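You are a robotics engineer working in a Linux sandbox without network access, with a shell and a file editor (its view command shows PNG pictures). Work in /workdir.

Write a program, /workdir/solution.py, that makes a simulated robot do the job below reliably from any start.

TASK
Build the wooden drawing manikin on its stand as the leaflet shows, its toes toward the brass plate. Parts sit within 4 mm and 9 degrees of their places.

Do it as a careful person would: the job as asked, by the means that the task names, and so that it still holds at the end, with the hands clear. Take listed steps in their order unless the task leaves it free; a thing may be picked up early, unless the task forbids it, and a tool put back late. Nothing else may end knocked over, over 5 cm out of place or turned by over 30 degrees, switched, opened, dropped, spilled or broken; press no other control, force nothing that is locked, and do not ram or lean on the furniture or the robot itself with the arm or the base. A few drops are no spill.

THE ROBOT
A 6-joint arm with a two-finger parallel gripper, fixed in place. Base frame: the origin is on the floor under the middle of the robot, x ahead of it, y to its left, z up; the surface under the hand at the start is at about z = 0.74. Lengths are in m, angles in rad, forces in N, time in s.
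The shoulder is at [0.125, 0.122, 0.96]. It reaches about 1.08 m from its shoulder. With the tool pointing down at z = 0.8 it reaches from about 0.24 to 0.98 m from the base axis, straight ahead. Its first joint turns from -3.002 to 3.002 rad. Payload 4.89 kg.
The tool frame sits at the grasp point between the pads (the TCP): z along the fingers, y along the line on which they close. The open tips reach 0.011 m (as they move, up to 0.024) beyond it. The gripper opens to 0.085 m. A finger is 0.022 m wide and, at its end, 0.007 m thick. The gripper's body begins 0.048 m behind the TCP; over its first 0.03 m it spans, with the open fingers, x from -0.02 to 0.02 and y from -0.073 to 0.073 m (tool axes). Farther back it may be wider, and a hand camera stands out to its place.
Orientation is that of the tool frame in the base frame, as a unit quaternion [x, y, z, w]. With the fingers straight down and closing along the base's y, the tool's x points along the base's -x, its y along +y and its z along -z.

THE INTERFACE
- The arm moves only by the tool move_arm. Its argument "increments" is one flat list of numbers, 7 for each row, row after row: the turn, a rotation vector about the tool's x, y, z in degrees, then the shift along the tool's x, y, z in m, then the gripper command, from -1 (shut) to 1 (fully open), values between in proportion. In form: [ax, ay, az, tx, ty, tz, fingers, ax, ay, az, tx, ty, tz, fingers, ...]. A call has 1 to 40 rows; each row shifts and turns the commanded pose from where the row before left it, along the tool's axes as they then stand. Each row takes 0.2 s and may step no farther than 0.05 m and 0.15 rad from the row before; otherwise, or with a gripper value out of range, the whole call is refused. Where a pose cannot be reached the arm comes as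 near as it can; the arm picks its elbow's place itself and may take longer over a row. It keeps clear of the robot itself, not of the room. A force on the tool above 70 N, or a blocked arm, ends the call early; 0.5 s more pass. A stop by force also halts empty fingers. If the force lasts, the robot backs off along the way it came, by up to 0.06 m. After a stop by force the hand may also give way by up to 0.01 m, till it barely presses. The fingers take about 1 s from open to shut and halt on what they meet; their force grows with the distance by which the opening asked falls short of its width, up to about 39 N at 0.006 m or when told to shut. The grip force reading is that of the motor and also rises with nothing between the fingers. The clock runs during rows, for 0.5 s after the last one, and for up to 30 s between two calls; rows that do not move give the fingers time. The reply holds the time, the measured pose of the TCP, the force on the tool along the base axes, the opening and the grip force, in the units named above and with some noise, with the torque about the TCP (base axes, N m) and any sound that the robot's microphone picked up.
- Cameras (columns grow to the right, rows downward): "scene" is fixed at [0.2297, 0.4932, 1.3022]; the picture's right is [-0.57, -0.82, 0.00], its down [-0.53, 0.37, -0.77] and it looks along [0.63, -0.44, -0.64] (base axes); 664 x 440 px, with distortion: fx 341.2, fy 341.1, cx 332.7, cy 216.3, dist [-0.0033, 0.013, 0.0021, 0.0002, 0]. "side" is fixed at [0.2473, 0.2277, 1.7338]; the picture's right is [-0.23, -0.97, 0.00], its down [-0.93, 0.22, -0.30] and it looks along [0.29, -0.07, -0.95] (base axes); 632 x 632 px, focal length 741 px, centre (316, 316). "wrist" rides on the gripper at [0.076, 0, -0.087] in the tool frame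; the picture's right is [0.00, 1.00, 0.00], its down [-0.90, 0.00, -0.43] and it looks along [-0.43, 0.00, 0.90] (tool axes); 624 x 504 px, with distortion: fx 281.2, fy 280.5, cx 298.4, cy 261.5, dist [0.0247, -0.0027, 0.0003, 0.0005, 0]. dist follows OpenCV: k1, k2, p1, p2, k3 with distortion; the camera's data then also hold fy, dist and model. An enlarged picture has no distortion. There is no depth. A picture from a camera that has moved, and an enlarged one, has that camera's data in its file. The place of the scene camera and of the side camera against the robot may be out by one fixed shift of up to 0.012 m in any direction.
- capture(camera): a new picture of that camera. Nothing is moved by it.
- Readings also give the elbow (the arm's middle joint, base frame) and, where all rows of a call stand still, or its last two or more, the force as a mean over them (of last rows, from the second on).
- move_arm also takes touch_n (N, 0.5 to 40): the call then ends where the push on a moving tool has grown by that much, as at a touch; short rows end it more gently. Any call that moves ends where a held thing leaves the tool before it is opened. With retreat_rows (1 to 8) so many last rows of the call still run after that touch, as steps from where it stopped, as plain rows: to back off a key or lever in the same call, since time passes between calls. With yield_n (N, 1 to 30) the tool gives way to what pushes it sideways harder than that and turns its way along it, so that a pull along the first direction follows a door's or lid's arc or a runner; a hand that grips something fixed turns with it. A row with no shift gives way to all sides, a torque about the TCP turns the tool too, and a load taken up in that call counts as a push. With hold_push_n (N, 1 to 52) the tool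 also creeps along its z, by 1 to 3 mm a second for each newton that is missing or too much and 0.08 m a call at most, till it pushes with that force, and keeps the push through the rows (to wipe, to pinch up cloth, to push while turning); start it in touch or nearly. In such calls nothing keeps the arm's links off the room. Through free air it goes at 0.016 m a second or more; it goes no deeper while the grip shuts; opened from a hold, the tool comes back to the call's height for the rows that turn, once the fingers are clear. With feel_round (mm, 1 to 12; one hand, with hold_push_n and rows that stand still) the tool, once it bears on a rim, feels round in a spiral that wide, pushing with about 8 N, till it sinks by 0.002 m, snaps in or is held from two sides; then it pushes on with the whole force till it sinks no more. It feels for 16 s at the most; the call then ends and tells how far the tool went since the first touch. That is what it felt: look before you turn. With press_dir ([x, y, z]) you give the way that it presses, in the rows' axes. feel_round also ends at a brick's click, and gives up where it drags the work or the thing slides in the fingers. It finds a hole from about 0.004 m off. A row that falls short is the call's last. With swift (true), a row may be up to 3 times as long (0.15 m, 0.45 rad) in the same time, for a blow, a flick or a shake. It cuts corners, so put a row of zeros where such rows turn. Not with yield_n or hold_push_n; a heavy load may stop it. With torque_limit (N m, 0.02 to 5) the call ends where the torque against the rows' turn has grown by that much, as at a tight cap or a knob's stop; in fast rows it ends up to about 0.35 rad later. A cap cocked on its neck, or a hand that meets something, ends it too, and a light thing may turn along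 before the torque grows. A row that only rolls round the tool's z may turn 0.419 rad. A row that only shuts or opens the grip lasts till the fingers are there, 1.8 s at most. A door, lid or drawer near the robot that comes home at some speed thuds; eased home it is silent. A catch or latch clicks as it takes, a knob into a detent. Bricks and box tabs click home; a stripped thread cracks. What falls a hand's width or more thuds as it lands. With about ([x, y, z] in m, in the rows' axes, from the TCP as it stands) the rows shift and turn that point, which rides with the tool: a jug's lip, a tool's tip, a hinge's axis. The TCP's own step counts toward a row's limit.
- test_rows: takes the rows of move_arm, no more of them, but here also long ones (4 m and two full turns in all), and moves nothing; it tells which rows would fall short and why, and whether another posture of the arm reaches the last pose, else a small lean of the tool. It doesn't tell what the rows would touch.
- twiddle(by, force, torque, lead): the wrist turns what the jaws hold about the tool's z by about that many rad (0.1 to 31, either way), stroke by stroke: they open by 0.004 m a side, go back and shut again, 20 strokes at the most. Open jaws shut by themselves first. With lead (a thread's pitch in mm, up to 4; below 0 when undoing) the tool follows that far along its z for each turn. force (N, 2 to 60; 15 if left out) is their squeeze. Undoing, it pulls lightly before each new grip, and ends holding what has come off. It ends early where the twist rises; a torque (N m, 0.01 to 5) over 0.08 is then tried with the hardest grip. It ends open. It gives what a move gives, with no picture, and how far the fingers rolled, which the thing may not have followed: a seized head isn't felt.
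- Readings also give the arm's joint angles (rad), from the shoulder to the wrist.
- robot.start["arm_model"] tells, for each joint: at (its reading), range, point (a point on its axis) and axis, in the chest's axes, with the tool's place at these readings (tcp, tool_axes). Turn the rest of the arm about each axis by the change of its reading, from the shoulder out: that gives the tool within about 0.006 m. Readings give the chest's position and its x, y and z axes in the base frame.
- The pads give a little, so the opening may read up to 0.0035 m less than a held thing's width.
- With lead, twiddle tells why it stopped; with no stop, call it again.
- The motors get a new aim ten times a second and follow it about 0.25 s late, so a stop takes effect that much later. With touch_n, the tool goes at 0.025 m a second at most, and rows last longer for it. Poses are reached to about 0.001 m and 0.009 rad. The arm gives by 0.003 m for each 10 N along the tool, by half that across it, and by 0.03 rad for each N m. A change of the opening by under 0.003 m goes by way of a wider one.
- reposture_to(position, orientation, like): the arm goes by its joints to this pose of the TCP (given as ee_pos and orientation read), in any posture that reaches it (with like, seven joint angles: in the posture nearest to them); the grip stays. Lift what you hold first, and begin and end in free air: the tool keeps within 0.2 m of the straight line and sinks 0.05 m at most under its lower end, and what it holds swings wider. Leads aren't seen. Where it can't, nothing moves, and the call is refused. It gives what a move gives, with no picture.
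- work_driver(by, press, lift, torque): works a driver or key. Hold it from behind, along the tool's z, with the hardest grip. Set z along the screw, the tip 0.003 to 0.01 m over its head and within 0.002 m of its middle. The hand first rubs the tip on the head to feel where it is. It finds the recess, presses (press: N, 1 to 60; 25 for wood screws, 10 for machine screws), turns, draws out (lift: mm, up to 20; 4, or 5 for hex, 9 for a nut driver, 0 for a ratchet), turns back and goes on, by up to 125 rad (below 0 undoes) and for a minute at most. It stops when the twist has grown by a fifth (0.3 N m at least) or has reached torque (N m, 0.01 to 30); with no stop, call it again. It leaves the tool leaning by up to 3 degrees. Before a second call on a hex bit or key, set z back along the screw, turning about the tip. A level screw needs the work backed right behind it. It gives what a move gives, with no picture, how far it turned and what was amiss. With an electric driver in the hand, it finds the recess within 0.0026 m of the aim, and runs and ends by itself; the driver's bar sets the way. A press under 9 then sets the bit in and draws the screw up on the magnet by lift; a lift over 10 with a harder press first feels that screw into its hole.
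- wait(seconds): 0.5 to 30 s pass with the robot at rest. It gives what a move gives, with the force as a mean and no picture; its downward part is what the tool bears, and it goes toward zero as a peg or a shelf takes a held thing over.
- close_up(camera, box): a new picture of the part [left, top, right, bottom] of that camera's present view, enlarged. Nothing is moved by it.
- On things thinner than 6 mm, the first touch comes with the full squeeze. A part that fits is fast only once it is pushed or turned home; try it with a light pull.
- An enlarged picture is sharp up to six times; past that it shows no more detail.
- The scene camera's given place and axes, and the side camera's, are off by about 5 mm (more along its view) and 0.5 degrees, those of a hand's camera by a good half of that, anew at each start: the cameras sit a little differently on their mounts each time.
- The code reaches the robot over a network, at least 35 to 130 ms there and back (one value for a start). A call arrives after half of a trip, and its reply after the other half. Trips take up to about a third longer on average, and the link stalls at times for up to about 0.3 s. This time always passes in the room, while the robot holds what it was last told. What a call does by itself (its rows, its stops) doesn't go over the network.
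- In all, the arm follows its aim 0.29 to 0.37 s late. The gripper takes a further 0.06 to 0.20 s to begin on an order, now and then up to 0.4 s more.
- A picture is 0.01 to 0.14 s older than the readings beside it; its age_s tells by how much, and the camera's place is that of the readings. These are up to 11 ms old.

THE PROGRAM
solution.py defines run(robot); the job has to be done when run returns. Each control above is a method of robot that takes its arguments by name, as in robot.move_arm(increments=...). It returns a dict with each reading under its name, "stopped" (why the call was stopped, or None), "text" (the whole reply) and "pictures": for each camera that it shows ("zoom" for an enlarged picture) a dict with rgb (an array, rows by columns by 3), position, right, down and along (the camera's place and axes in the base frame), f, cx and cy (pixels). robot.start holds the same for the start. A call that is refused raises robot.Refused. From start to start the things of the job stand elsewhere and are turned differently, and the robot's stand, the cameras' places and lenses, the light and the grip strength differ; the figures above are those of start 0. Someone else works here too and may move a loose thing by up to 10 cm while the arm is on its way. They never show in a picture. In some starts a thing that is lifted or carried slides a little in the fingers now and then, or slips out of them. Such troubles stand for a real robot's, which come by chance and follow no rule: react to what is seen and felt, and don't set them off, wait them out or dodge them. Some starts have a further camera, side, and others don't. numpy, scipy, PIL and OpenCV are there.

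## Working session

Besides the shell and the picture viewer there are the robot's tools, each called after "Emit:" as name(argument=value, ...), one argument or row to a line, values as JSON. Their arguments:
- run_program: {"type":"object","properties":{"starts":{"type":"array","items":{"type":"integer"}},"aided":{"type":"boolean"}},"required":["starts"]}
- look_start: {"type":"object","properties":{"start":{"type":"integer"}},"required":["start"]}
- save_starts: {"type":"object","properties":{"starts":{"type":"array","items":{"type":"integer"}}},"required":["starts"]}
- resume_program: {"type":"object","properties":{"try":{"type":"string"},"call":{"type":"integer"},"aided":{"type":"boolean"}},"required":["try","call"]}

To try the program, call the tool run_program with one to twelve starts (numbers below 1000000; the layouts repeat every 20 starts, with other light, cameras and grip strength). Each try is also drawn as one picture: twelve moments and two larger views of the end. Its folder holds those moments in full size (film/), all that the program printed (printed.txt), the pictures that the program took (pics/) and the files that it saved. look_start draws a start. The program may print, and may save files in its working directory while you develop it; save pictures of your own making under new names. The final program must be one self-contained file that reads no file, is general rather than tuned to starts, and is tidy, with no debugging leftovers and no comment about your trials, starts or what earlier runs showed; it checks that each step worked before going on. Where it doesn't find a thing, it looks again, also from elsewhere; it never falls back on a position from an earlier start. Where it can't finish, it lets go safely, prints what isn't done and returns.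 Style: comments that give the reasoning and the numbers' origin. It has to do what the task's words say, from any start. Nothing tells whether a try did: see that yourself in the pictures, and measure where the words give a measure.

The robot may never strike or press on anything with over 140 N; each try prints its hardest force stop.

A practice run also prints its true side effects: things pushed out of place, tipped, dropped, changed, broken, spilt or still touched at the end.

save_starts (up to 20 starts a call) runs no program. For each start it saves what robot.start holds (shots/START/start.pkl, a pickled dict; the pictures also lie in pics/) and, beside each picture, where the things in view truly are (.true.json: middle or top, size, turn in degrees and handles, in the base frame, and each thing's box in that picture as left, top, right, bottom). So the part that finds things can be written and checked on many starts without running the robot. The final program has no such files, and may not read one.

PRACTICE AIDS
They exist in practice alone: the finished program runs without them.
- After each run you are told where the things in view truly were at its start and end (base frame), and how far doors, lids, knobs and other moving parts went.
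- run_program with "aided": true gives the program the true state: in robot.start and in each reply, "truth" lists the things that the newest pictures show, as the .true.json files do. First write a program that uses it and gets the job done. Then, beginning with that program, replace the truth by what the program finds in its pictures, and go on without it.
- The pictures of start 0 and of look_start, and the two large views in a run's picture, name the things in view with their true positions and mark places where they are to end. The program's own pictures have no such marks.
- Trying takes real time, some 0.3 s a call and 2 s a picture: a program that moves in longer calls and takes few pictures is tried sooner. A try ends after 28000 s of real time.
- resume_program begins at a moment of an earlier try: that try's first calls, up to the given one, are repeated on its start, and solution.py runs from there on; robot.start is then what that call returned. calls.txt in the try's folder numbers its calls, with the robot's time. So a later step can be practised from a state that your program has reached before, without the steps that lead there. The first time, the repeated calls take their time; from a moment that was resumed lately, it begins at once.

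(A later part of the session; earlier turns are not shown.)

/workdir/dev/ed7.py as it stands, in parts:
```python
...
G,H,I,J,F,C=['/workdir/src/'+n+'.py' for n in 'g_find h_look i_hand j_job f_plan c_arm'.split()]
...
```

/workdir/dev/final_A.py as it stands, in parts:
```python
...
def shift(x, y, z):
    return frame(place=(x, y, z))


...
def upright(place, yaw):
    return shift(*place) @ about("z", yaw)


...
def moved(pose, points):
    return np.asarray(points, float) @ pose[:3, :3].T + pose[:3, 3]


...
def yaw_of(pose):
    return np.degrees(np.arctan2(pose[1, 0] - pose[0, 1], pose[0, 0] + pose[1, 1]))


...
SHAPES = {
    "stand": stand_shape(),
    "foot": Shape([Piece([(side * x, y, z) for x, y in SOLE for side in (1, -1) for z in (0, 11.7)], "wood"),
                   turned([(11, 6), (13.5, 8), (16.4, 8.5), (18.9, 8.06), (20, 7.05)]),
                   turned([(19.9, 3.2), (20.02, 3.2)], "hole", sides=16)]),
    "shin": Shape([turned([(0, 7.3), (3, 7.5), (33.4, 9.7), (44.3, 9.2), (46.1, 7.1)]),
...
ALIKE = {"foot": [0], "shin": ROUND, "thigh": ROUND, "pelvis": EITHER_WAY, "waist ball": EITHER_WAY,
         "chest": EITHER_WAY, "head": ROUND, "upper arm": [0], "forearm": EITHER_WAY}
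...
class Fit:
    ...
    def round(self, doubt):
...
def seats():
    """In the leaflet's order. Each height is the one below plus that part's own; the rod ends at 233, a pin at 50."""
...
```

View /workdir/dev/ends_033_034.png

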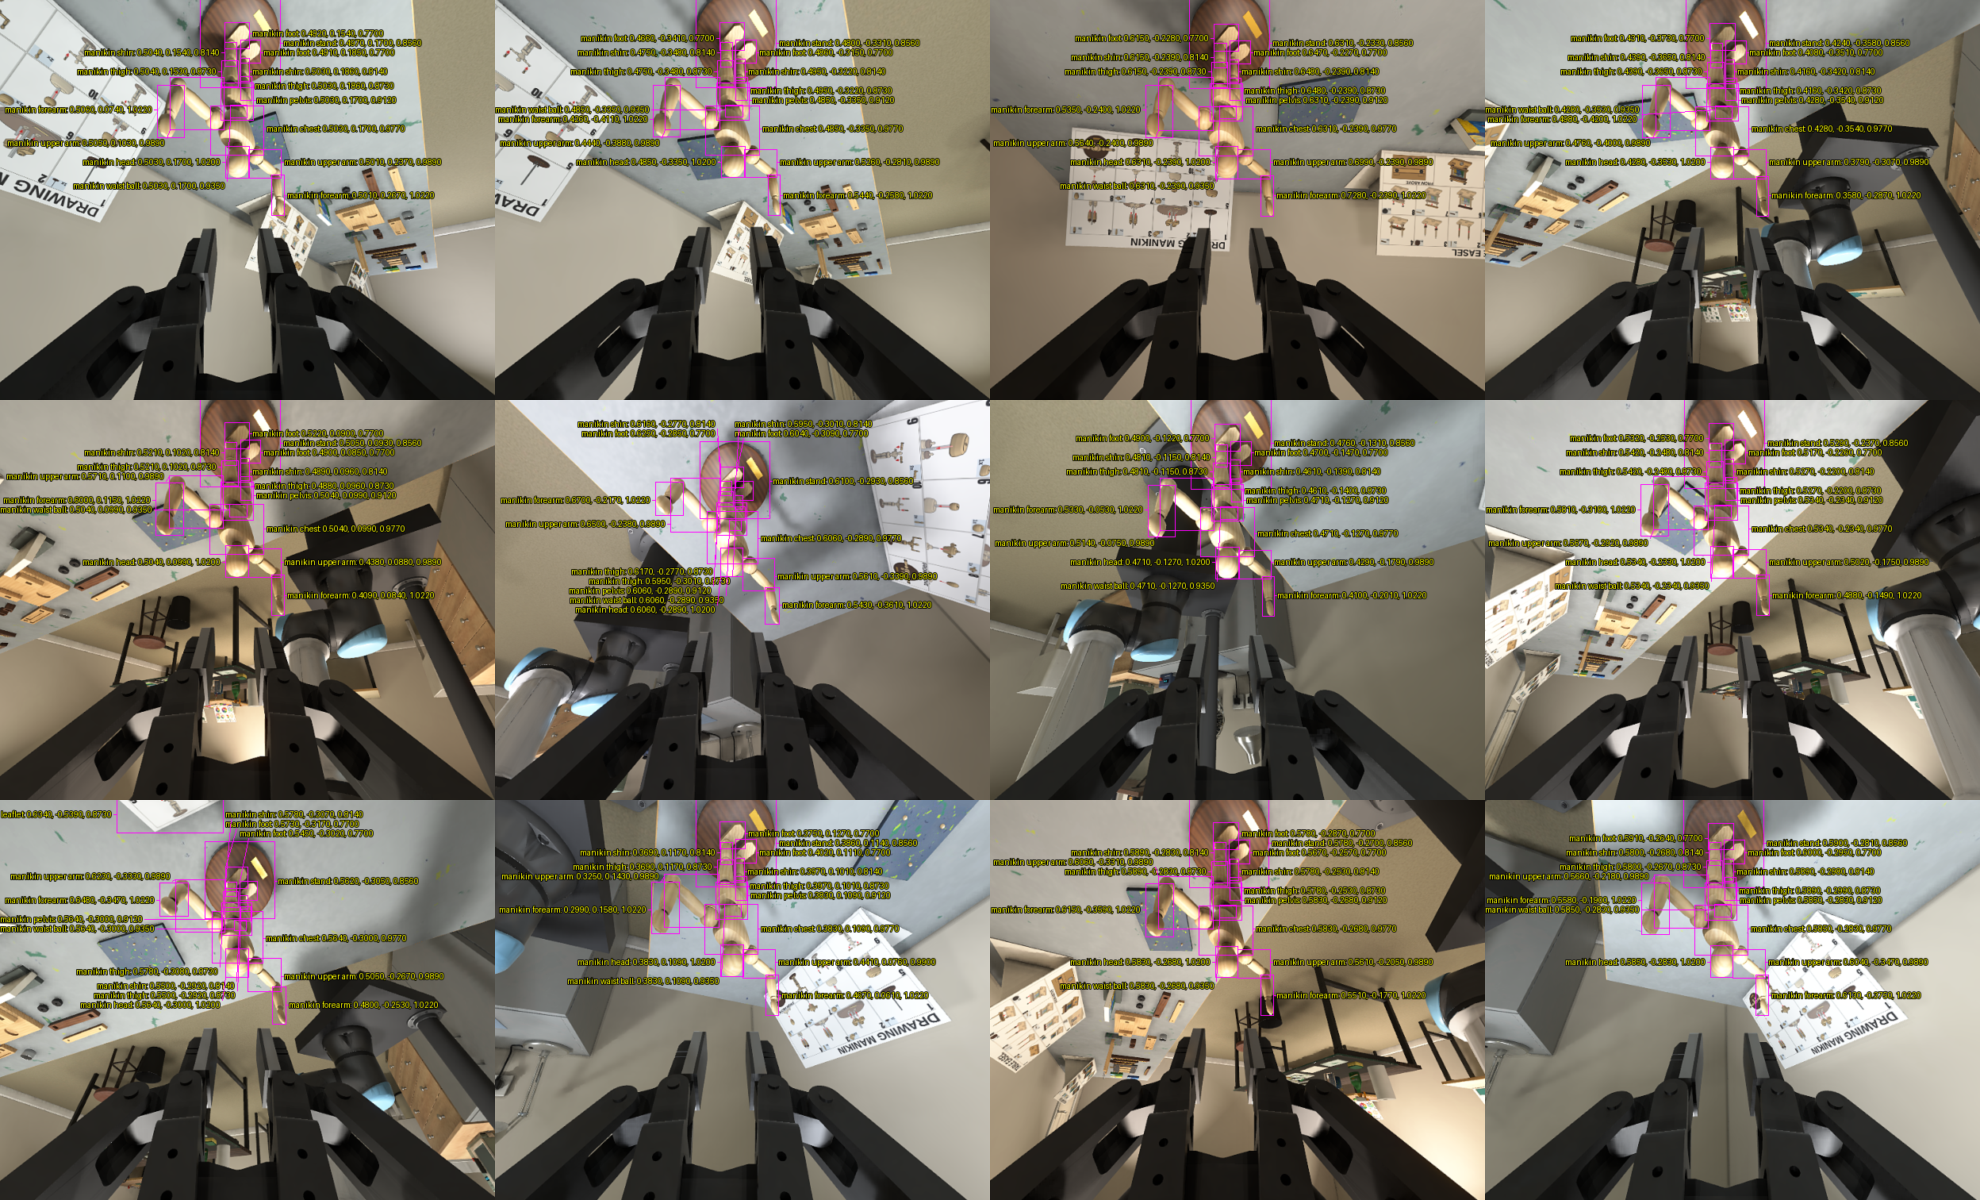

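```bash
cd /workdir && sed -n 1800,2524p solution.py | head -c 29500
```

```text
        raise Hopeless(f"the {kind} is not to be found")


# ---------------------------------------------------------------- handling parts

SLACK = 9.0        # the fingers open this much wider than a part to go round it or to let it go
SHUT = 1 - SLACK   # the width of a grip for which they stay all but shut
SHOVE = 60         # the stroke that pushes a part out of a gap: about a limb's length
BARRED = 3         # after so many failures at one pose, only others are tried


class Handler(Lookout):
    """Chooses grips, and picks parts up, carries them and sets them down."""

    def __init__(self, robot):
        super().__init__(robot)
        self.misses = []     # (a pose of the tool at which something has failed, as how many failures that counts)
        self.bounds = None   # the sides of the part of the table on which parts may be set down

    def note_layout(self):
        """All that lies in among the kit as it was laid out, and between it and the leaflet, is surely table."""
        foot = moved(self.room.leaflet.pose, [(-200, 0, 0), (200, 0, 0)])
        self.bounds = ConvexHull(np.vstack([foot] + [thing.middle for thing in self.room.things])[:, :2]).equations

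    def resting_places(self, thing, count):
        """Frames on the table, turned every way, that leave 30 mm round a part. They lie at count spots: near the
        stand, and rather not toward the table's front edge, over which a part that topples might roll."""
        room, free = self.room, []
        others = np.vstack([moved(other.pose, other.shape.cloud) for other in room.things if other is not thing])
        spots = level_grid(room.stand.middle, 700, 10).reshape(-1, 3)[:, :2]
        spots = spots[(spots @ self.bounds[:, :2].T + self.bounds[:, 2]).max(1) < -20]
        spots = spots[KDTree(others[:, :2]).query(spots)[0] > thing.shape.radius + 30]
        offsets = spots - room.stand.middle[:2]
        costs = np.linalg.norm(offsets, axis=1) + np.maximum(0, -offsets @ room.leaflet.pose[:2, 1])
        for spot in spots[np.argsort(costs)]:
            if len(free) < count and all(np.linalg.norm(spot - other) > 60 for other in free):
                free.append(spot)
        return [upright((*spot, room.table), yaw) for spot in free for yaw in range(0, 360, 30)]

    # ------------------------------------------------------------ choosing

    def room_cost(self, tool, width, thing, leeway=0):
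        """The cost of having the hand at tool, shut on thing and open round it; infinite where it can't be."""
        if lean_of(tool @ about("x", 180)) > 56:
            return np.inf
        there, above = self.room.kin.joints(tool), self.room.kin.joints(along_pads(tool, 70))
        if there is None or above is None:
            return np.inf
        cost = 0
        for rise, gap in ((0, width + SLACK), (0, width), (30, width + SLACK), (70, width + SLACK)):
            clearance = self.room.clearance(along_pads(tool, rise), gap, but=thing, going_up=True)
            cost = max(cost, crowding(clearance + leeway))
            if cost == np.inf:
                return cost
        failures = sum(count for miss, count in self.misses
                       if np.hypot(*(tool - miss)[:2, 3]) < 20 and apart(tool, miss)[1] < 25)
        cost += 60 * failures if failures < BARRED else np.inf
        # Near the ends of their ranges, the elbow and the last joint would leave no room for corrections.
        return cost + 200 * max(0, there[2] - 2.55, above[2] - 2.55) + 20 * max(0, abs(above[5]) - 2.6)

    def best_grip(self, thing, ends):
        """The best (cost, grip, end) for taking thing to one of the poses in ends, or None."""
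        joints, known, best = self.room.kin.joints, {}, None

        def cost_at(tool, width):
            key = (np.round(tool, 2) + 0.0).tobytes()
            if key not in known:
                known[key] = self.room_cost(tool, width, thing)
            return known[key]

        for grip in sorted(grips(thing, ends[0]), key=lambda grip: grip.cost) if ends else []:
            if best and grip.cost >= best[0]:
                break
            start = thing.pose @ grip.tool
            cost = grip.cost + cost_at(start, grip.width)
            if cost == np.inf or (best and cost >= best[0]):
                continue
            for end in ends:
                total = cost + cost_at(end @ grip.tool, grip.width)
                if total < np.inf:
                    total += np.abs(joints(end @ grip.tool) - joints(start)).max()
                    if best is None or total < best[0]:
                        best = total, grip, end
        return best

    def best_end(self, ends):
        """The one of ends to which the part, as it lies in the fingers, is best taken; or None.
        The grip is known by now, so 1 mm less of room will do."""
        load, joints = self.load, self.room.kin.joints
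        costs = [self.room_cost(end @ inverse(load.grip), load.gap, load.thing, 1) for end in ends]
        costs = [cost + 3 * np.abs(joints(end @ inverse(load.grip)) - self.arm.joints).max()
                 if cost < np.inf else cost for cost, end in zip(costs, ends)]
        return ends[np.argmin(costs)] if min(costs, default=np.inf) < np.inf else None

    def last_grips(self, kind, goal, thing=None):
        """The grips on an upright part that suit the pose goal, as (cost, grip), the best first."""
        found = [(grip.cost + self.room_cost(goal @ grip.tool, grip.width, thing), grip)
                 for grip in grips(Thing(kind, np.eye(4)), goal)]
        return sorted(found, key=lambda pair: pair[0])

    def halfway(self, thing, goal):
        """For a part that can't be taken straight to goal: a (cost, grip, end) that sets it down in the open, as
        near to upright as can be, and so turned that a good grip can take it on from there."""
        kind = thing.kind
        # Near the stand if it can be, but there the manikin may be in the arm's way.
        for rest, count in itertools.product(sorted(rests(kind), key=lean_of), (4, 14)):
            onward = [(grip.cost, grip) for better in rests(kind) if lean_of(better) < lean_of(rest) - 30
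                      for end in landings(kind, better) for grip in grips(Thing(kind, rest), end)]
            onward = sorted(onward or self.last_grips(kind, goal, thing), key=lambda pair: pair[0])[:4]
            suitable = [place for place in self.resting_places(thing, count) if any(
                self.room_cost(place @ rest @ grip.tool, grip.width, thing) < 10
                for cost, grip in onward if cost < onward[0][0] + 15)]
            plans = [self.best_grip(thing, [place @ end for place in suitable]) for end in landings(kind, rest)]
            if any(plans):
                return min(filter(None, plans), key=lambda plan: plan[0])
        return None

    def allow_brushing(self, thing):
        """The leaflet is light and gives way to a finger. So if a part lies against it, keep 5 mm less off it."""
        leaflet = self.room.leaflet
        way = min(moved(leaflet.pose, leaflet.shape.cloud) - thing.middle, key=np.linalg.norm)
        if np.linalg.norm(way) < 30:
            leaflet.pose = shift(*unit((leaflet.middle - thing.middle) * (1, 1, 0)) * 5) @ leaflet.pose

    # ------------------------------------------------------------ picking and carrying

    def is_hidden(self, thing):
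        """Whether the rod or the manikin stands between the camera and more than a tenth of a part."""
        eye = (self.arm.pose @ self.arm.mount)[:3, 3]
        hits = first_hit(posed([thing] + self.room.built), eye, moved(thing.pose, thing.shape.cloud[::5]) - eye)
        return np.mean(hits >= len(thing.shape.pieces)) > 0.1

    def load_has_slid(self):
        """Whether the part has slid in the fingers since the last look. If so, put its new grip on record."""
        arm, load, thing = self.arm, self.load, self.load.thing
        if arm.gap < load.gap - 6:
            raise Trouble(f"the {thing.kind} is no longer held")
        corners = moved(arm.pose @ load.grip, thing.shape.corners[::3])
        view = self.zoom((corners[:, None] + CUBE * 5).reshape(-1, 3))
        grip, score = load.likeness.new_grip(view) if load.likeness else (load.grip, 1)
        if grip is not None:
            load.grip, load.likeness = grip, Likeness(view, arm.mount, thing, grip)
        thing.pose = arm.pose @ load.grip
        # In plain view, a part scores over 0.35 where it really is, even if it has gone from light into shade.
        if score < 0.3 and not self.is_hidden(thing):
            load.likeness = None
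            raise Trouble(f"the {thing.kind} has slid too far in the fingers")
        return grip is not None

    def reach(self, goal_now, opening=None):
        """Go to the pose that goal_now() gives. It is asked anew if the stand is shifted or the load slides."""
        arm, room = self.arm, self.room
        for _ in range(8):
            goal = goal_now()
            if self.load and np.all(np.less(apart(arm.aim, goal), (30, 25))):
                across, inward = [], line(arm.aim, goal, 6)
            elif way := self.way_to(goal, opening):
                across, inward = way
            else:
                self.misses.append((goal, BARRED))
                if np.allclose(goal_now(), goal):
                    break
                continue
            # The hand stops for a look before it comes near the stand, before it goes in, and at the goal.
            far = len(list(itertools.takewhile(lambda pose: room.keeps_off(pose, arm.gap), across)))
            for leg in (across[:far], across[far:], inward):
                if leg is inward and opening:
                    arm.fingers(opening)
                if leg:
                    # Fingers that lose a part on a long way down beside the rod would shut on that and ram it.
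                    by_feel = self.load and leg is inward and arm.aim[2, 3] - goal[2, 3] > 45
                    arm.travel(leg, **{"touch_n": 15} if by_feel else {})
                    slid = self.load and self.load_has_slid()
                    if not room.keeps_off(goal, arm.gap) and self.stand_has_moved() or slid:
                        break
            else:
                return
        raise NoWay("there is no clear way")

    def over(self, thing, grip):
        """The pose above a grip from which the camera sees the part between the open fingers."""
        tool = thing.pose @ grip.tool
        top = max(thing.corners[:, 2].max() + 15, self.room.table + CARRY_HEIGHT)
        return along_pads(tool, top - hand_bottom(tool, grip.width))

    def come_over(self, thing, grip):
        """Go above a grip, and see from there exactly where the part is. Gives the grip's pose."""
        self.reach(lambda: self.over(thing, grip), grip.width + SLACK)
        fit = self.refit(thing, [self.zoom(thing.corners)], 3)
        if fit.match < 0.55:
            raise Lost(thing, "is not where it was")
        thing.pose = fit.change @ thing.pose
        if self.room_cost(thing.pose @ grip.tool, grip.width, thing, 1) == np.inf:
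            raise Trouble(f"the {thing.kind} needs another grip")
        self.arm.go(self.over(thing, grip))
        return thing.pose @ grip.tool

    def take(self, thing, grip):
        """Take hold of a part where it lies."""
        arm, tool = self.arm, self.come_over(thing, grip)
        above = arm.aim
        blocked = arm.feel(tool, 6)
        if not blocked:
            arm.fingers(0)
        if blocked or abs(arm.gap - grip.width) > 3:
            arm.fingers(grip.width + SLACK)
            arm.go(above, 10)
            raise Lost(thing, "was not caught between the fingers")
        # The pads centre the part between them and turn it square; along them it stays where it stood.
        x, _, z = (inverse(arm.pose) @ tool)[:3, 3]
        self.load = Load(thing, shift(x, 0, z) @ inverse(grip.tool), arm.gap)
        self.load_has_slid()

    def lift(self, height=16):
        """Slowly; and unless told otherwise, so far that a limb is off its 10 mm peg on the rack."""
        self.arm.go(shift(0, 0, height) @ self.arm.aim, 4)

    def best_shove(self, thing):
        """For a part that lies where the open fingers can't get round it: a (grip, way) that puts them down shut
        behind it and pushes it out into the open; or None."""
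        room, cloud = self.room, moved(thing.pose, thing.shape.cloud)
        low, high = cloud[:, 2].min(), cloud[:, 2].max()
        around = np.vstack([moved(other.pose, other.shape.cloud) for other in room.things if other is not thing])
        around = KDTree(around[(around[:, 2] > low + 4) & (around[:, 2] < high), :2])

        def merit(course):
            """The room round the part on its way, up to where it would be pushed into something. It should also
            get out from under the manikin, but not toward the table's front edge."""
            gaps = [around.query((cloud[::4] + course[:3, 0] * gone)[:, :2])[0].min() for gone in range(0, SHOVE, 4)]
            gaps = list(itertools.takewhile(lambda gap: gap > min(gaps[0], 4) - 2, gaps))
            out = (thing.middle + course[:3, 0] * 4 * len(gaps) - room.stand.middle)[:2]
            return np.minimum(gaps, 25).sum() + np.linalg.norm(out) - 2 * max(0, -out @ room.leaflet.pose[:2, 1] - 40)

        for course in sorted((about("z", heading) for heading in range(0, 360, 10)), key=merit, reverse=True)[:24]:
            way, ahead = course[:3, 0] * SHOVE, cloud @ course[:3, 0]
            rear = cloud[ahead < ahead.min() + 2].mean(0)
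            heights = np.arange(low + 2.5, cloud[ahead < ahead.min() + 12, 2].max() - 3, 5)
            for height, push, aside, back in itertools.product(heights, pushes(), (0, 5, -5), (11, 17)):
                tool = shift(*rear[:2], height) @ course @ shift(-back, aside, 0) @ push
                if all(self.room_cost(shift(*way * share) @ tool, SHUT, thing if share else None) < 100
                       for share in np.linspace(0, 1, 4)):
                    return Grip(inverse(thing.pose) @ tool, SHUT, 0), way
        return None

    def shove(self, thing, grip, way):
        """No part needs 2 N to slide, so at 4 N it has met something."""
        arm, tool = self.arm, self.come_over(thing, grip)
        above = arm.aim
        if not arm.feel(tool, 4):
            arm.feel(shift(*way) @ tool, 4, 3)
            arm.go(shift(*-unit(way) * 4) @ arm.aim)
        arm.go(shift(0, 0, above[2, 3] - arm.aim[2, 3]) @ arm.aim, 10)

    def turn_stand(self, angle):
        """Take the stand by the flat sides of its 4 mm rod, lift it a little and turn it on the spot."""
        arm, stand = self.arm, self.room.stand
        grip = min((shift(0, 0, 212) @ pointing(side, 0) for side in (90, 270)), key=lambda grip: sum(
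            self.room_cost(self.spin_of_stand(turn) @ stand.pose @ grip, 4, stand) for turn in (0, angle)))
        self.reach(lambda: shift(0, 0, 60) @ stand.pose @ grip, 4 + 2 * SLACK)
        if not arm.feel(stand.pose @ grip, 4):
            try:
                arm.fingers(0)
                self.lift(3)
                arm.follow(line(arm.aim, self.spin_of_stand(angle) @ arm.aim, 2, 2))
                self.lift(-3)
                self.move_built(self.spin_of_stand(angle))
            finally:
                arm.fingers(4 + 2 * SLACK)
        self.lift(60)

    # ------------------------------------------------------------ setting down

    def let_go(self, end):
        arm, load = self.arm, self.load
        arm.fingers(load.gap + SLACK)
        self.load, load.thing.pose = None, end
        # Up, till the fingertips are past the part and the camera sees all of it.
        arm.go(along_pads(arm.aim, max(35, load.thing.corners[:, 2].max() + 6 - hand_bottom(arm.aim, arm.gap))), 9)

    def set_down(self, ends):
        """Put the part on the table, in the best of the poses in ends."""
        arm, load, end = self.arm, self.load, None

        def hover():
            nonlocal end
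            end = self.best_end(ends)
            if end is None:
                raise NoWay(f"the {load.thing.kind} can't be set down as it lies in the fingers")
            return shift(0, 0, 25) @ end @ inverse(load.grip)

        self.reach(hover)
        tool = end @ inverse(load.grip)
        arm.feel(shift(0, 0, -6) @ tool, 2, 2)
        self.let_go(shift(*(arm.pose[:3, 3] - tool[:3, 3]) * (1, 1, 0)) @ end)

    def put_aside(self):
        """Put the part on the table in the most upright way that its grip allows; else just as it hangs.
        If there is no way even to that, put it on what is right below it."""
        arm, thing = self.arm, self.load.thing
        lowest = min(thing.corners[:, 2].min(), hand_bottom(arm.pose, arm.gap) - TIP_CLEARANCE)
        ways = [end for rest in sorted(rests(thing.kind), key=lean_of) for end in landings(thing.kind, rest)]
        places = self.resting_places(thing, 6)
        for way in ways + [shift(*-thing.middle[:2], -lowest) @ thing.pose]:
            ends = [place @ way for place in places]
            if self.best_end(ends) is not None:
                with contextlib.suppress(NoWay):
                    return self.set_down(ends)
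        arm.feel(shift(0, 0, self.room.table - hand_bottom(arm.aim, arm.gap, self.load)) @ arm.aim, 2)
        self.let_go(arm.pose @ self.load.grip)


# ---------------------------------------------------------------- the job

# With how many newtons a part is pushed home: first, and if that isn't enough. The chamfers turn a push into a
# sideways force, and at shoulder height 1 N of that tips the stand; an elbow sinks under even less.
PUSHES = {"foot": (3.5, 7), "shin": (3.5, 7), "thigh": (3.5, 7), "pelvis": (2.5, 5), "waist ball": (2.5, 5),
          "chest": (2.5, 5), "head": (2.5, 5), "upper arm": (2.5, 3, 3), "forearm": (0.7,)}
# Where the socket is tried, round by round: (along the camera's view, across it). A chamfer catches 1.6 mm of error;
# the arm's own error is new with each move, and the camera is least sure along its view.
PROBES = [[(0, 0)], [(0, 0), (1.6, 0), (-1.6, 0)], [(0, 1.5), (0, -1.5), (3, 0), (-3, 0)]]
# An arm that is let go tips about the rim of its shoulder till the peg holds it.
SAG = shift(10.5, 0, 0) @ about("y", 3.7) @ shift(-10.5, 0, 0)
REGRIP = 70   # the cost of setting a part down to take it anew: more than that of a second-best grip in the open


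class Seat:
    """A part's place, on the seats below. plunge is how far above that place its socket meets the peg, pin or rod.

    The chest has some play on the rod and each arm on its shoulder, so the place of an arm's part is given in
    the frame of the part that carries it; any other in that of the stand.
    """

    def __init__(self, kind, x, z, plunge, below=(), yaw=0):
        self.kind, self.plunge, self.below = kind, plunge, below
        self.pose = upright((x, 0, z), yaw)
        self.carrier = below[0] if kind in ("upper arm", "forearm") else None
        self.sag = SAG if kind == "upper arm" else np.eye(4)
        self.part = None


def seats():
    """In the leaflet's order. Each height is the one below plus that part's own; the rod ends at 233, a pin at 50."""
    feet = [Seat("foot", x, 20, 30) for x in (-16, 16)]
    shins = [Seat("shin", x, 40, 10, [foot]) for x, foot in zip((-16, 16), feet)]
    thighs = [Seat("thigh", x, 98, 10, [shin]) for x, shin in zip((-16, 16), shins)]
    pelvis = Seat("pelvis", 0, 158, 75, thighs)
    ball = Seat("waist ball", 0, 186, 47, [pelvis])
    chest = Seat("chest", 0, 204, 29, [ball])
    head = Seat("head", 0, 261.15, 10, [chest])
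    arms = [Seat("upper arm", x, 34.07, 10, [chest], yaw) for x, yaw in ((-42, 180), (42, 0))]
    forearms = [Seat("forearm", 52, 14.57, 10, [arm]) for arm in arms]
    return feet + shins + thighs + [pelvis, ball, chest, head] + arms + forearms


class Job(Handler):
    def __init__(self, robot):
        super().__init__(robot)
        self.seats = seats()
        self.lost_near = None   # where a part was missed that has not been looked for yet
        self.shaken = False     # whether something may have shifted the stand or knocked a part off it

    def lose(self, thing):
        """Have a part looked for afresh, round where it was."""
        self.lost_near = thing.middle
        self.forget(thing)

    def place_of(self, seat):
        return (seat.carrier.part if seat.carrier else self.room.stand).pose @ seat.pose

    def ends_of(self, seat):
        return [self.place_of(seat) @ about("z", yaw) for yaw in ALIKE[seat.kind]]

    def nearest_end(self, seat, thing):
        return min(self.ends_of(seat), key=lambda end: apart(end, thing.pose)[1])

    def height_on(self, seat, thing, over=4):
        """How far above its place a part is that has the seat's peg, pin or rod in its socket, or at most over mm
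        under it; else None."""
        x, y, z = (inverse(self.place_of(seat)) @ thing.pose)[:3, 3]
        return z if np.hypot(x, y) < 8 and z < seat.plunge + over and lean_of(thing.pose) < 20 else None

    def blocks(self, seat, thing):
        """Whether a part has fallen into the room that the seat's own part needs on its way down."""
        needed = [moved(self.place_of(seat) @ shift(0, 0, height), SHAPES[seat.kind].cloud)
                  for height in range(0, seat.plunge + 1, 10)]
        distances = KDTree(np.vstack(needed)).query(moved(thing.pose, thing.shape.cloud))[0]
        return distances.min() < 4 and self.height_on(seat, thing) is None

    # ------------------------------------------------------------ looking at what is built

    def follow_play(self, seats, views):
        """Fit the parts on these seats, each with all that it carries, within the play of its socket."""
        for seat in seats:
            parts = [seat.part]
            for other in self.seats:
                if other.part and other.carrier and other.carrier.part in parts:
                    parts.append(other.part)
            play = 0.7 if seat.carrier else 0.4
            fit = self.fit([seat.part], views, (play, play, 0.1, 0.1, 0.1, 3), 4, seat.part.pose)
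            for part in parts if fit.match > 0.5 and fit.points > 25 else []:
                part.pose = fit.change @ part.pose

    def measure_carrier(self, seat):
        """From straight above the seat of an arm's part: where the play of chest and upper arm has put it."""
        carriers = [carrier for carrier in (seat.carrier.carrier, seat.carrier) if carrier]
        now = yaw_of(self.arm.aim @ about("x", 180))
        choices = [(distance, now + turn, 0) for distance in (220, 260, 320)
                   for turn in (0, 45, -45, 90, -90, 135, -135, 180)]
        if self.view_from(self.place_of(seat)[:3, 3], choices, (0, -0.42, 1)):
            for carrier in carriers:
                corners = carrier.part.corners
                self.follow_play([carrier], [self.zoom(np.vstack([corners + 6, corners - 6]))])

    def side_views(self, things):
        """For each of these parts on the stand, its pictures from the manikin's left and right."""
        points, views = np.vstack([thing.corners for thing in things]), [[] for _ in things]
        for turn in (-50, 50):
            choices = [(distance, yaw_of(self.room.stand.pose) - 90 + side + turn + more, tilt)
                       for more in (0, 20, -20) for side in (0, 180)
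                       for distance in range(280, 500, 40) for tilt in (35, 20)]
            if self.view_from((points.min(0) + points.max(0)) / 2, choices, (0, -0.2, 1)):
                for thing, its_views in zip(things, views):
                    its_views.append(self.zoom((thing.middle + CUBE * (thing.shape.radius + 5) * 0.8)))
        return views

    def find_on(self, seat, thing, views, starts):
        """The pose near its seat in which the views show a part best, fitted from each of starts; or None."""
        play, best = 1.5 if seat.carrier else 0.5, (0.5, None)
        for index, start in enumerate(starts):
            freedom = (2, 2, 3, 5, 5, 6) if index else (play, play, 3, 1, 1, 3)
            thing.pose = start
            fit = self.fit([thing], views, freedom, 3, start)
            # The first start is the likeliest, so another must fit clearly better.
            if fit.points >= 25 and fit.match - 0.08 * bool(index) > best[0]:
                best = fit.match - 0.08 * bool(index), fit.change @ start
        thing.pose = starts[0] if best[1] is None else best[1]
        return best[1]

    def is_home(self, seat, thing):
        """Within three quarters of the task's 4 mm and 9 degrees, which leaves the rest for the camera's error.
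        An upper arm must be right down, as it would else give way under the forearm."""
        off = inverse(self.nearest_end(seat, thing) @ seat.sag) @ thing.pose
        turn = 0 if ALIKE[seat.kind] is ROUND else abs(yaw_of(off))
        return np.linalg.norm(off[:3, 3]) < 3 and max(lean_of(off), turn) < 6.5 \
            and (seat.kind != "upper arm" or off[2, 3] < 1.7)

    def examine(self, seat, thing, views):
        """Tell from side views whether a part is home. One that has stuck sits higher, and may lean; a forearm
        has nothing that keeps it from being turned."""
        end = self.nearest_end(seat, thing) @ seat.sag
        heights = sorted({0, 5, 10, *range(int(seat.plunge), 10, -5)})
        starts = [end] + [end @ shift(0, 0, height) for height in heights] \
            + [end @ shift(0, 0, 6) @ about(axis, lean) for axis in "xy" for lean in (-10, 10)] \
            + [end @ about("z", yaw) for yaw in (-60, -30, 30, 60, 90) if seat.kind == "forearm"]
        if self.find_on(seat, thing, views, starts) is None:
            self.shaken = True
            raise Lost(thing, "did not stay on")
        if not self.is_home(seat, thing):
            raise Trouble(f"the {thing.kind} is not home")

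    def check_seat(self, seat, thing):
        """See that the part just let go is home: from where the hand is, and in doubt from two sides."""
        if self.find_on(seat, thing, [self.zoom(thing.corners)], [thing.pose @ seat.sag]) is None \
                or not self.is_home(seat, thing):
            self.examine(seat, thing, self.side_views([thing])[0])
        thing.pose = self.nearest_end(seat, thing) @ seat.sag   # the socket is more exact than the camera
        seat.part = thing
        self.room.built.append(thing)

    def inspect(self):
        """Measure the stand anew and look at the parts that carry nothing: if these are home, so is all below them."""
        self.measure_stand()
        filled = [seat for seat in self.seats if seat.part]
        tops = [seat for seat in filled if not any(seat in other.below for other in filled)]
        for seat in tops:
            if seat.carrier:
                self.measure_carrier(seat)
        for seat, views in zip(tops, self.side_views([seat.part for seat in tops]) if tops else []):
            thing, pose = seat.part, seat.part.pose
            try:
                self.examine(seat, thing, views)
            except Trouble:
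                seat.part = None
                self.room.built.remove(thing)
                raise
            thing.pose = pose
        self.shaken = False

    # ------------------------------------------------------------ fitting a part

    def press(self, seat, end):
        """Lower the part along its seat's axis, giving way to what the chamfers tell. Gives the height that is left."""
        arm, pushes = self.arm, list(PUSHES[seat.kind])

        def height(tool):
            return (inverse(end) @ tool @ self.load.grip)[2, 3]

        for _ in range(10):
            arm.feel(shift(*-end[:3, 2] * (height(arm.aim) + 3)) @ arm.aim, pushes[0], 2)
            if height(arm.pose) < 1.5:
                break
            arm.rest()
            sideways = arm.force * (1, 1, 0)
            if np.linalg.norm(sideways) > 0.7 + 0.15 * abs(arm.force[2]):
                # The arm gives 0.15 mm for each newton; a little more gets it off the chamfer.
                arm.send([shift(*unit(sideways) * min(0.35 + 0.15 * np.linalg.norm(sideways), 1)) @ arm.aim])
            elif len(pushes) > 1:
                pushes.pop(0)
            else:
                break
        return height(arm.pose)

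    def insert(self, seat, end, probes):
        """Try the socket at each of the probes. Tells whether it went on so far that the part can be let go."""
        arm = self.arm
        entry = end @ shift(0, 0, seat.plunge + 2.5) @ inverse(self.load.grip)
        along, across = unit(entry[:3, 0] * (1, 1, 0)), unit(entry[:3, 1] * (1, 1, 0))
        for a, b in probes:
            arm.feel(shift(*along * a + across * b) @ entry, PUSHES[seat.kind][-1])
            self.press(seat, end)
            slid = self.load_has_slid()
            # With 6.5 mm of the peg in its socket it stays on, and mostly drops home by itself.
            if (inverse(end) @ self.load.thing.pose)[2, 3] < seat.plunge - 6.5:
                return True
            arm.go(shift(*end[:3, 2] * (entry[2, 3] - arm.aim[2, 3] + 5 * slid)) @ arm.aim, 4)
            if slid:
                break
        return False

    def release(self, seat, end):
        """Let go of a part on its seat. Fitting a forearm turns the chest within its play on the rod, and each degree
        of that puts both hands 1.6 mm off. So first ease a forearm back in line, as finely as the arm can move."""
        arm, back = self.ar
```

```bash
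cd /workdir && sed -n 1800,2524p solution.py | tail -c +29400
```

```text
. So first ease a forearm back in line, as finely as the arm can move."""
        arm, back = self.arm, self.room.stand.pose[:3, 1]
        for _ in range(4 if seat.kind == "forearm" else 0):
            held = (arm.pose @ self.load.grip)[:3, 3]
            off = back @ (held - seat.carrier.carrier.part.pose[:3, 3])
            if abs(off) < 0.4:
                break
            arm.follow([shift(*-back * off + (0, 0, max(0, end[2, 3] - held[2]))) @ arm.aim])
        self.let_go(end)

    def place(self, seat):
        """Take the part in the fingers to its seat, and let go of it there."""
        end = None

        def hover():
            """The pose for the last look. A leg passes the rod by under 2 mm, so it keeps 8 mm more off if it can."""
            nonlocal end
            end = self.best_end(self.ends_of(seat))
            if end is None:
                raise NoWay(f"the {seat.kind} can't be put on as it lies in the fingers")
            out = (end[:3, 3] - self.room.stand.pose[:3, 3]) * (1, 1, 0) / 2 * (seat.carrier is None)
            above = end @ shift(0, 0, seat.plunge + 15) @ inverse(self.load.grip)
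            return max(shift(*out) @ above, above, key=lambda pose: self.room.clearance(pose, self.load.gap, self.load))

        for probes in PROBES:
            if probes is not PROBES[0] and seat.carrier:
                self.measure_carrier(seat)
            self.reach(hover)
            if self.insert(seat, end, probes):
                return self.release(seat, end)
            self.shaken = probes is not PROBES[0]
        raise Trouble(f"the {seat.kind} does not go on")

    def reseat(self, seat):
        """Set a part straight that has stuck on its way down, and push it home. Pulling might lift what is below."""
        arm, load = self.arm, self.load
        end, height = self.nearest_end(seat, load.thing), self.height_on(seat, load.thing) or 0
        arm.follow(line(arm.aim, end @ shift(0, 0, height) @ inverse(load.grip), 1, 2))
        if self.press(seat, end) > seat.plunge - 6.5:
            raise Trouble(f"the {seat.kind} is stuck")
        self.release(seat, end)

    def unload(self, seat):
        """Get the hand empty after a mishap."""
        arm, load, thing = self.arm, self.load, self.load.thing
        arm.rest()
        thing.pose = arm.pose @ load.grip
        height = self.height_on(seat, thing, 40)
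        if arm.gap > load.gap - 6:
            if height is not None and height < seat.plunge + 10:
                arm.feel(shift(0, 0, seat.plunge + 15 - height) @ arm.aim, 10)
            self.put_aside()
            return self.lose(thing)
        self.shaken = True
        if height is not None:   # it may have fallen home
            self.let_go(self.nearest_end(seat, thing))
            return self.check_seat(seat, thing)
        arm.fingers(load.gap + SLACK)   # they may have shut on the rod instead
        self.load = None
        raise Lost(thing, "slipped out of the fingers")

    # ------------------------------------------------------------ the whole of it

    def access(self, seat, thing=None):
        """The cost of the best grip at a seat, with thing out of the way; infinite if there is none."""
        return self.last_grips(seat.kind, self.place_of(seat), thing)[0][0]

    def choose(self, seat, parts):
        """Which of the parts to take, by which grip, and where to set it down first (None for nowhere); or None."""
        stuck = [thing for thing in parts if self.height_on(seat, thing) is not None]
        # One that has fallen over is first stood up on the table: the slanting grip for that holds poorly.
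        standing = [thing for thing in parts if lean_of(thing.pose) < 5]
        plans = [(plan[0], thing, plan[1], None) for thing in stuck or standing
                 if (plan := self.best_grip(thing, self.ends_of(seat)))]
        cheapest = min([np.inf] + [plan[0] for plan in plans])
        for thing in parts if cheapest > REGRIP and not (stuck and plans) else []:
            onward = REGRIP + self.access(seat, thing)
            if onward < cheapest and (plan := self.halfway(thing, self.place_of(seat))):
                plans.append((plan[0] + onward, thing, *plan[1:]))
        if not plans and self.access(seat, parts[0]) < np.inf:   # make room round it
            near = [thing for thing in self.loose if 0 < np.linalg.norm(thing.middle - parts[0].middle) < 80]
            plans = [(plan[0], thing, *plan[1:]) for thing in near if (plan := self.halfway(thing, thing.pose))]
        return min(plans, key=lambda plan: plan[0])[1:] if plans else None

    def make_way(self, seat, thing):
        """No grip is left to try: change what stands in the way, and give all grips a new chance."""
        shove = not self.best_grip(thing, [thing.pose]) and self.best_shove(thing)
        self.misses = []
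        if shove:
            self.shove(thing, *shove)
        elif seat in self.seats[:4] and self.access(seat, thing) == np.inf:
            return self.ease_legs()
        raise Lost(thing, "offered no grip")

    def step(self, seat):
        """Get one part onto the seat, or at least to where it can be taken there."""
        if self.lost_near is not None or seat.kind not in [thing.kind for thing in self.loose]:
            self.search(seat.kind, self.lost_near)
            self.lost_near = None
        if seat.carrier:
            self.measure_carrier(seat)
        parts = [thing for thing in self.loose if thing.kind == seat.kind]
        parts = [thing for thing in parts if self.blocks(seat, thing)] or parts
        if self.misses:
            self.allow_brushing(parts[0])
        choice = self.choose(seat, parts)
        if not choice:
            return self.make_way(seat, parts[0])
        thing, grip, stop = choice
        stuck = self.height_on(seat, thing) is not None
        self.take(thing, grip)
        if stop is not None:
            self.lift()
            self.set_down([stop])
            return self.lose(thing)
        if stuck:
            self.reseat(seat)
        else:
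            self.lift()
            self.place(seat)
        self.check_seat(seat, thing)
        self.misses = []

    def order_legs(self):
        """Of two parts side by side, that one goes first whose seat would be harder to get at beside the other."""
        for index in (0, 2, 4):
            pair, costs = self.seats[index:index + 2], []
            for seat, other in (pair, pair[::-1]):
                self.room.things.append(Thing(other.kind, self.place_of(other)))
                costs.append(self.access(seat))
                self.room.things.pop()
            self.seats[index:index + 2] = pair if costs[0] >= costs[1] else pair[::-1]

    def ease_legs(self):
        """Close to the robot, the arm can't fold far enough to get at a leg on the near side of the rod.
        Then turn the stand as little as will do, and by 8 degrees more for a margin."""
        for angle in (8, -8, 18, -18, 32, -32):
            self.move_built(self.spin_of_stand(angle))
            suits = all(self.access(seat) < np.inf for seat in self.seats[:4] if not seat.part)
            self.move_built(self.spin_of_stand(-angle))
            if suits:
                self.shaken = True
                self.turn_stand(angle + 8 * np.sign(angle))
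                return self.order_legs()
        raise Trouble("the arm can't get at the legs' places")

    def build(self):
        self.find_scene()
        self.measure_stand(calibrate=True)
        self.search("foot")
        self.note_layout()
        self.order_legs()
        tries = collections.Counter()
        while True:
            seat = next((seat for seat in self.seats if not seat.part), None)
            tries[seat] += 1
            if tries[seat] > 24:
                raise Hopeless("trying again has not helped")
            try:
                if self.load:
                    self.unload(seat)
                    continue
                self.back_out()
                if self.shaken or not seat:
                    self.inspect()
                    if not seat:
                        return
                else:
                    self.step(seat)
            except Trouble as trouble:
                print(f"Trying again: {trouble}.")
                self.misses.append((self.arm.pose, 1))
                if isinstance(trouble, Lost):
                    self.lose(trouble.thing)

    def give_up(self):
        """Put down what is held, and take the hand clear."""
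        if self.load:
            with contextlib.suppress(Trouble):
                self.put_aside()
        if self.room.stand and not self.load:
            self.look_down_on(self.room.stand.middle)


def run(robot):
    job = Job(robot)
    try:
        job.build()
        print("The manikin is built.")
    except (Trouble, Hopeless, robot.Refused) as reason:
        undone = ", ".join(seat.kind for seat in job.seats if not seat.part)
        print(f"Stopped: {reason}.", f"Not on the stand: {undone}." if undone else "The last check is not done.")
        with contextlib.suppress(Trouble, Hopeless, robot.Refused):
            job.give_up()
```

```bash
cd /workdir && python - <<'E'
import tokenize,ast
src=open('solution.py').read()
for t in tokenize.generate_tokens(open('solution.py').readline):
    if t.type==tokenize.COMMENT and t.start[0]<1800 and not 318<=t.start[0]<=535: print(t.start[0],t.string)
E
grep -nE 'open\(|imwrite|pickle|truth|np\.(load|save)|time\.sleep' solution.py; python -m pyflakes solution.py 2>&1 | head
```

```text
36 # ---------------------------------------------------------------- poses
117 # ---------------------------------------------------------------- the arm's kinematics
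134 # 0.06 rad inside each joint's range leaves room for the small corrections near a goal.
153 # straighter than 0.3 rad, the arm is nearly singular
157 # 0.02 rad before test_rows has the wrist meet the arm's own base
170 # The joint housings of a UR5e: 58 mm in radius up to the elbow, 42 mm in the wrist, where they also stand
171 # out crosswise. The forearm takes up as much room as its thicker end, up to 68 mm beyond the wrist's axis.
191 # ---------------------------------------------------------------- the arm and its camera
202 # pixel centres lie on whole numbers
221 # The arm stays within 1 mm and 0.009 rad of its aim, about evenly spread.
229 # the poses that the tool has gone through
237 # the third of the seven readings is always 0
266 # After a touch the aim lies on the rows' line, as far along as the tool got.
579 # perspective
602 # How much it speaks for a colour's edge that its inside is yellower, redder, brighter; or less so than its outside.
603 # This keeps an outline off the rim of the shadow next to it, which is the sharper edge in brightness alone.
616 # three lines side by side quieten the grain of wood and sensor
645 # Each view may be off sideways by 0.15 mm (the readings' rounding), its edges by 0.4 px (glare, blur).
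683 # The shapes are good to 0.1 mm, an edge to 0.5 px; no view counts for more than 40 independent points.
696 # Each point is drawn to its edges by how near and how clear they are; one with none has no say.
723 # Soft shading is as steep 4 px aside. At this blur, Sobel gives twice the height of a step.
740 # Round parts can also roll between the pads, which shows only in their peg, slot or flat hand:
741 # (the centre of that roll, how far it may go about each axis, the height above which the part isn't round).
742 # The forearm tapers by 4.6 degrees, and can rock by as much on its widest ring.
758 # the outline may lie 0.8 mm outside the expected one
771 # Each edge is kept as two points one pixel apart, so that its direction turns with the part.
780 # The pads let it slide only up and down the picture, so edges that run across count most.
805 # Where the picture leaves it open, the likelier motion is the one that gravity would give.
811 # below 0.3, the best place is one of chance
837 # A roll may pass for a slide and the other way round, so look for them in both orders.
845 # ---------------------------------------------------------------- keeping clear of things
847 # clearances are worked out only up to this
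848 # on its way the hand stays this far over the table: over the tallest loose part, wherever it is
849 # for each row of 0.2 s with a part in the fingers
891 # as the robot's description gives it, till the stand has been measured
893 # of these, the stand and what is on it
902 # The robot keeps hand and wrist about 200 mm from its own column, and would fall short of such a pose.
908 # The wall may be right behind the leaflet's prop, and need not be quite parallel to it.
952 # If it touches something at first, the hand has 25 mm to get clear of that, and a load a limb's length.
957 # Steps of little more than the room that is left can't jump the rod.
974 # Far out, the arm gets higher only by drawing in.
1050 # for a hand that has an arm of the manikin over it
1073 # ---------------------------------------------------------------- choosing a grip
1080 # along a part's z: good only for moving one that has fallen over out into the open
1081 # Where a part may be gripped: (the point between the pads, its width there, the closing lines, a cost).
1082 # Flat or long faces come first, as they turn a part square to the pads and keep it from tipping. No grip on a foot
1083 # has its socket off the closing line: the push on the pin would swing it round between the pads.
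1097 # it lies aslant by 4.5 degrees
1100 # of the fingertips over what a part stands on: the arm's 1 mm of error, and some to spare
1146 # Only a part that has fallen over may lie where there is room just for the pads' tips or edges.
1176 # ---------------------------------------------------------------- finding things in pictures
1214 # The disc has 0.3 more of this than table, floor and pale wood, which all have 0 but for a colour cast.
1220 # plate, rod, gloss and what is built on it hide up to half of it
1261 # The rays must meet within what 0.4 degrees of error in the mount allow, at an angle of 8 degrees or more.
1271 # Its front faces the robot's side, and the stand is in front of it.
1292 # Yellowness plus 1.6 times redness is red less blue.
1306 # The paint specks on table and rack are yellow too, but greenish.
1308 # A flat top in full light glares cream or white: it is brighter than all that is more than 35 mm wide round it.
1370 # How a shift in space moves a point that is seen at a patch's middle, in mm across the picture.
1406 # ---------------------------------------------------------------- looking round
1408 # of the TCP: the fingertips then pass 100 mm over the leaflet, the tallest thing on the table
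1423 # the kinds of the parts whose place is not known
1424 # poses of the tool from which the stand has wrongly seemed shifted
1435 # ------------------------------------------------------------ pictures
1503 # ------------------------------------------------------------ the stand and what stands round it
1519 # the print is 380 mm wide, so some of it was out of the pictures
1616 # If the stand was shifted between two views, some of them disagree with the rest.
1630 # One slanting view may be off by 5 mm or 3 degrees, and by more if it shows only a short piece of the edge.
1637 # ------------------------------------------------------------ loose parts
1664 # The floor has the colour of wood and merges with a part at the table's edge; but it is wider, and darker.
1672 # From a forearm seen end on, 15 mm across, to the chest seen flat; and not behind the leaflet's foot.
1723 # From above alone, a foot or a pelvis on its head looks like one that is upright, a thigh like the ball.
1732 # Its hand shows its turn only roughly, but it is packed square to the rack.
1797 # One part that was taken for another keeps that other from being found, so begin afresh.
python3.13: No module named pyflakes
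```

```bash
cd /workdir && cat > dev/measure_final.py <<'E'
import numpy as np, solution as S
# stand, 2 feet, 2 shins, 2 thighs, pelvis, ball, chest, head, upper, fore, upper, fore : x,y,yaw
D={
300:"497,170,-88 492,154,-88 491,185,-88 504,154 503,186 503,186 504,153 503,170,92 503,170,92 503,170,-88 503,170 505,103,-88 506,74,-88 501,237,92 501,267,-86",
301:"480,-331,-128 486,-315,-127 466,-341,-128 475,-348 495,-322 495,-322 475,-348 485,-335,52 485,-335,52 485,-335,-128 485,-335 444,-388,-128 426,-411,-128 526,-281,52 544,-258,-129",
302:"631,-233,180 647,-227,180 615,-228,-180 615,-239 648,-239 648,-239 615,-239 631,-239,0 631,-239,0 631,-239,-180 631,-239 564,-240,-180 535,-240,180 699,-239,0 728,-239,0",
303:"424,-358,-44 408,-351,-44 431,-373,-44 416,-342 439,-365 439,-365 416,-342 428,-354,136 428,-353,136 428,-354,-44 428,-353 379,-307,136 498,-420,137 476,-400,-44 358,-287,137",
304:"505,93,9 490,85,9 522,90,9 521,102 489,96 521,102 488,96 504,99,-170 504,99,-170 504,99,9 504,99 571,110,9 600,115,-170 438,88,-171 409,84,-172",
305:"610,-293,49 604,-309,49 625,-285,48 595,-301 616,-277 617,-277 595,-301 606,-289,48 606,-289,-131 606,-289,49 606,-289 650,-238,49 670,-217,-131 561,-339,-131 543,-361,-131",
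306:"476,-131,51 470,-147,51 490,-122,51 461,-139 481,-115 481,-115 461,-140 471,-127,51 471,-127,-129 471,-127,51 471,-127 514,-75,50 533,-53,50 429,-179,-129 410,-201,-130",
307:"529,-237,-61 517,-226,-61 532,-253,-61 542,-248 527,-220 542,-248 527,-220 534,-234,-61 534,-234,-61 534,-234,119 534,-233 567,-292,-61 581,-318,119 502,-175,119 488,-149,120",
308:"562,-305,-29 545,-302,-29 573,-317,-29 550,-292 578,-307 578,-308 550,-292 564,-300,151 564,-300,-29 564,-300,151 564,-300 623,-333,-29 480,-253,151 505,-267,151 648,-347,151",
309:"386,114,150 375,127,150 402,111,150 369,117 397,101 369,117 397,101 383,109,150 383,109,-30 383,109,-30 383,109 325,143,150 467,61,-30 441,76,-30 299,158,-29",
310:"578,-270,-71 578,-287,-71 567,-257,-71 589,-283 578,-253 578,-253 589,-283 583,-268,109 583,-268,-71 583,-268,-71 583,-268 561,-205,109 615,-359,-71 606,-331,-71 551,-177,-73",
311:"590,-281,107 591,-264,106 600,-295,107 589,-298 580,-268 580,-267 589,-299 585,-283,-73 585,-283,107 585,-283,-73 585,-283 566,-218,107 613,-375,108 604,-347,-73 558,-190,-74"}
kinds="foot foot shin shin thigh thigh pelvis waist_ball chest head upper_arm forearm upper_arm forearm".split()
Z=dict(foot=770,shin=814,thigh=873,pelvis=912,waist_ball=935,chest=977,head=1020,upper_arm=989,forearm=1022)
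def nominal(seat): return (nominal(seat.carrier) if seat.carrier else np.eye(4))@seat.pose
for st,txt in D.items():
    rows=[list(map(float,r.split(','))) for r in txt.split()]
    x,y,yaw=rows[0]; F=S.upright((x,y,740),yaw)@S.shift(0,6,0)
    worst={}; wt=0
    for k,r in zip(kinds,rows[1:]):
        kk=k.replace('_',' ')
        d,seat=min(((np.linalg.norm(S.moved(F@nominal(s),S.SHAPES[kk].middle)-(r[0],r[1],Z[k])),s) for s in S.seats() if s.kind==kk),key=lambda p:p[0])
        worst[k]=max(worst.get(k,0),d)
        if len(r)>2: wt=max(wt,min(abs((r[2]-S.yaw_of(F@nominal(seat))-a+180)%360-180) for a in S.ALIKE[kk]))
    span=np.hypot(*(np.array(rows[12][:2])-rows[14][:2]))
    print(st,' '.join(f"{k}:{v:.1f}" for k,v in worst.items()),f"| turn {wt:.0f} | half span {span/2:.1f}")
print([ (s.kind,np.round(S.moved(nominal(s),S.SHAPES[s.kind].middle)+(0,0,740),2)) for s in S.seats()[-6:]])
E
PYTHONPATH=. python dev/measure_final.py
```

```text
Traceback (most recent call last):
  File "/workdir/dev/measure_final.py", line 1, in <module>
    import numpy as np, solution as S
  File "/workdir/solution.py", line 10, in <module>
    import cv2
ModuleNotFoundError: No module named 'cv2'
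```

```bash
cd /workdir && PYTHONPATH=.:$PYTHONPATH python dev/measure_final.py
```

```text
300 foot:0.8 shin:0.6 thigh:1.3 pelvis:0.2 waist_ball:0.2 chest:0.6 head:1.2 upper_arm:1.5 forearm:4.4 | turn 2 | half span 96.5
301 foot:0.8 shin:0.7 thigh:0.7 pelvis:0.4 waist_ball:0.4 chest:0.7 head:1.2 upper_arm:1.8 forearm:4.3 | turn 1 | half span 96.6
302 foot:0.6 shin:1.0 thigh:1.0 pelvis:0.0 waist_ball:0.0 chest:0.6 head:1.1 upper_arm:1.9 forearm:4.3 | turn 0 | half span 96.5
303 foot:0.7 shin:0.9 thigh:0.9 pelvis:0.4 waist_ball:0.7 chest:0.7 head:1.3 upper_arm:1.8 forearm:4.3 | turn 1 | half span 96.6
304 foot:0.3 shin:1.3 thigh:1.3 pelvis:0.1 waist_ball:0.1 chest:0.6 head:1.2 upper_arm:1.8 forearm:4.6 | turn 1 | half span 96.7
305 foot:0.5 shin:0.1 thigh:1.0 pelvis:0.5 waist_ball:0.5 chest:0.8 head:1.3 upper_arm:1.7 forearm:4.4 | turn 1 | half span 96.0
306 foot:0.4 shin:0.7 thigh:0.5 pelvis:0.4 waist_ball:0.4 chest:0.7 head:1.2 upper_arm:1.6 forearm:4.2 | turn 1 | half span 96.2
307 foot:0.7 shin:0.5 thigh:0.5 pelvis:0.3 waist_ball:0.3 chest:0.6 head:1.6 upper_arm:1.6 forearm:4.3 | turn 1 | half span 96.4
308 foot:0.7 shin:1.0 thigh:1.0 pelvis:0.9 waist_ball:0.9 chest:1.1 head:1.5 upper_arm:2.1 forearm:4.3 | turn 0 | half span 96.3
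309 foot:0.7 shin:0.2 thigh:0.2 pelvis:0.2 waist_ball:0.2 chest:0.6 head:1.2 upper_arm:1.6 forearm:4.6 | turn 1 | half span 97.0
310 foot:0.6 shin:0.5 thigh:0.5 pelvis:0.7 waist_ball:0.7 chest:0.9 head:1.3 upper_arm:1.7 forearm:4.3 | turn 2 | half span 96.5
311 foot:0.4 shin:0.7 thigh:0.9 pelvis:0.8 waist_ball:0.8 chest:1.0 head:1.4 upper_arm:2.1 forearm:4.4 | turn 1 | half span 96.5
[('chest', array([  0.  ,   0.  , 977.58])), ('head', array([   0.  ,    0.  , 1021.15])), ('upper arm', array([-66.68,   0.  , 990.36])), ('upper arm', array([ 66.68,   0.  , 990.36])), ('forearm', array([ -94.  ,    0.  , 1025.14])), ('forearm', array([  94.  ,    0.  , 1025.14]))]
```

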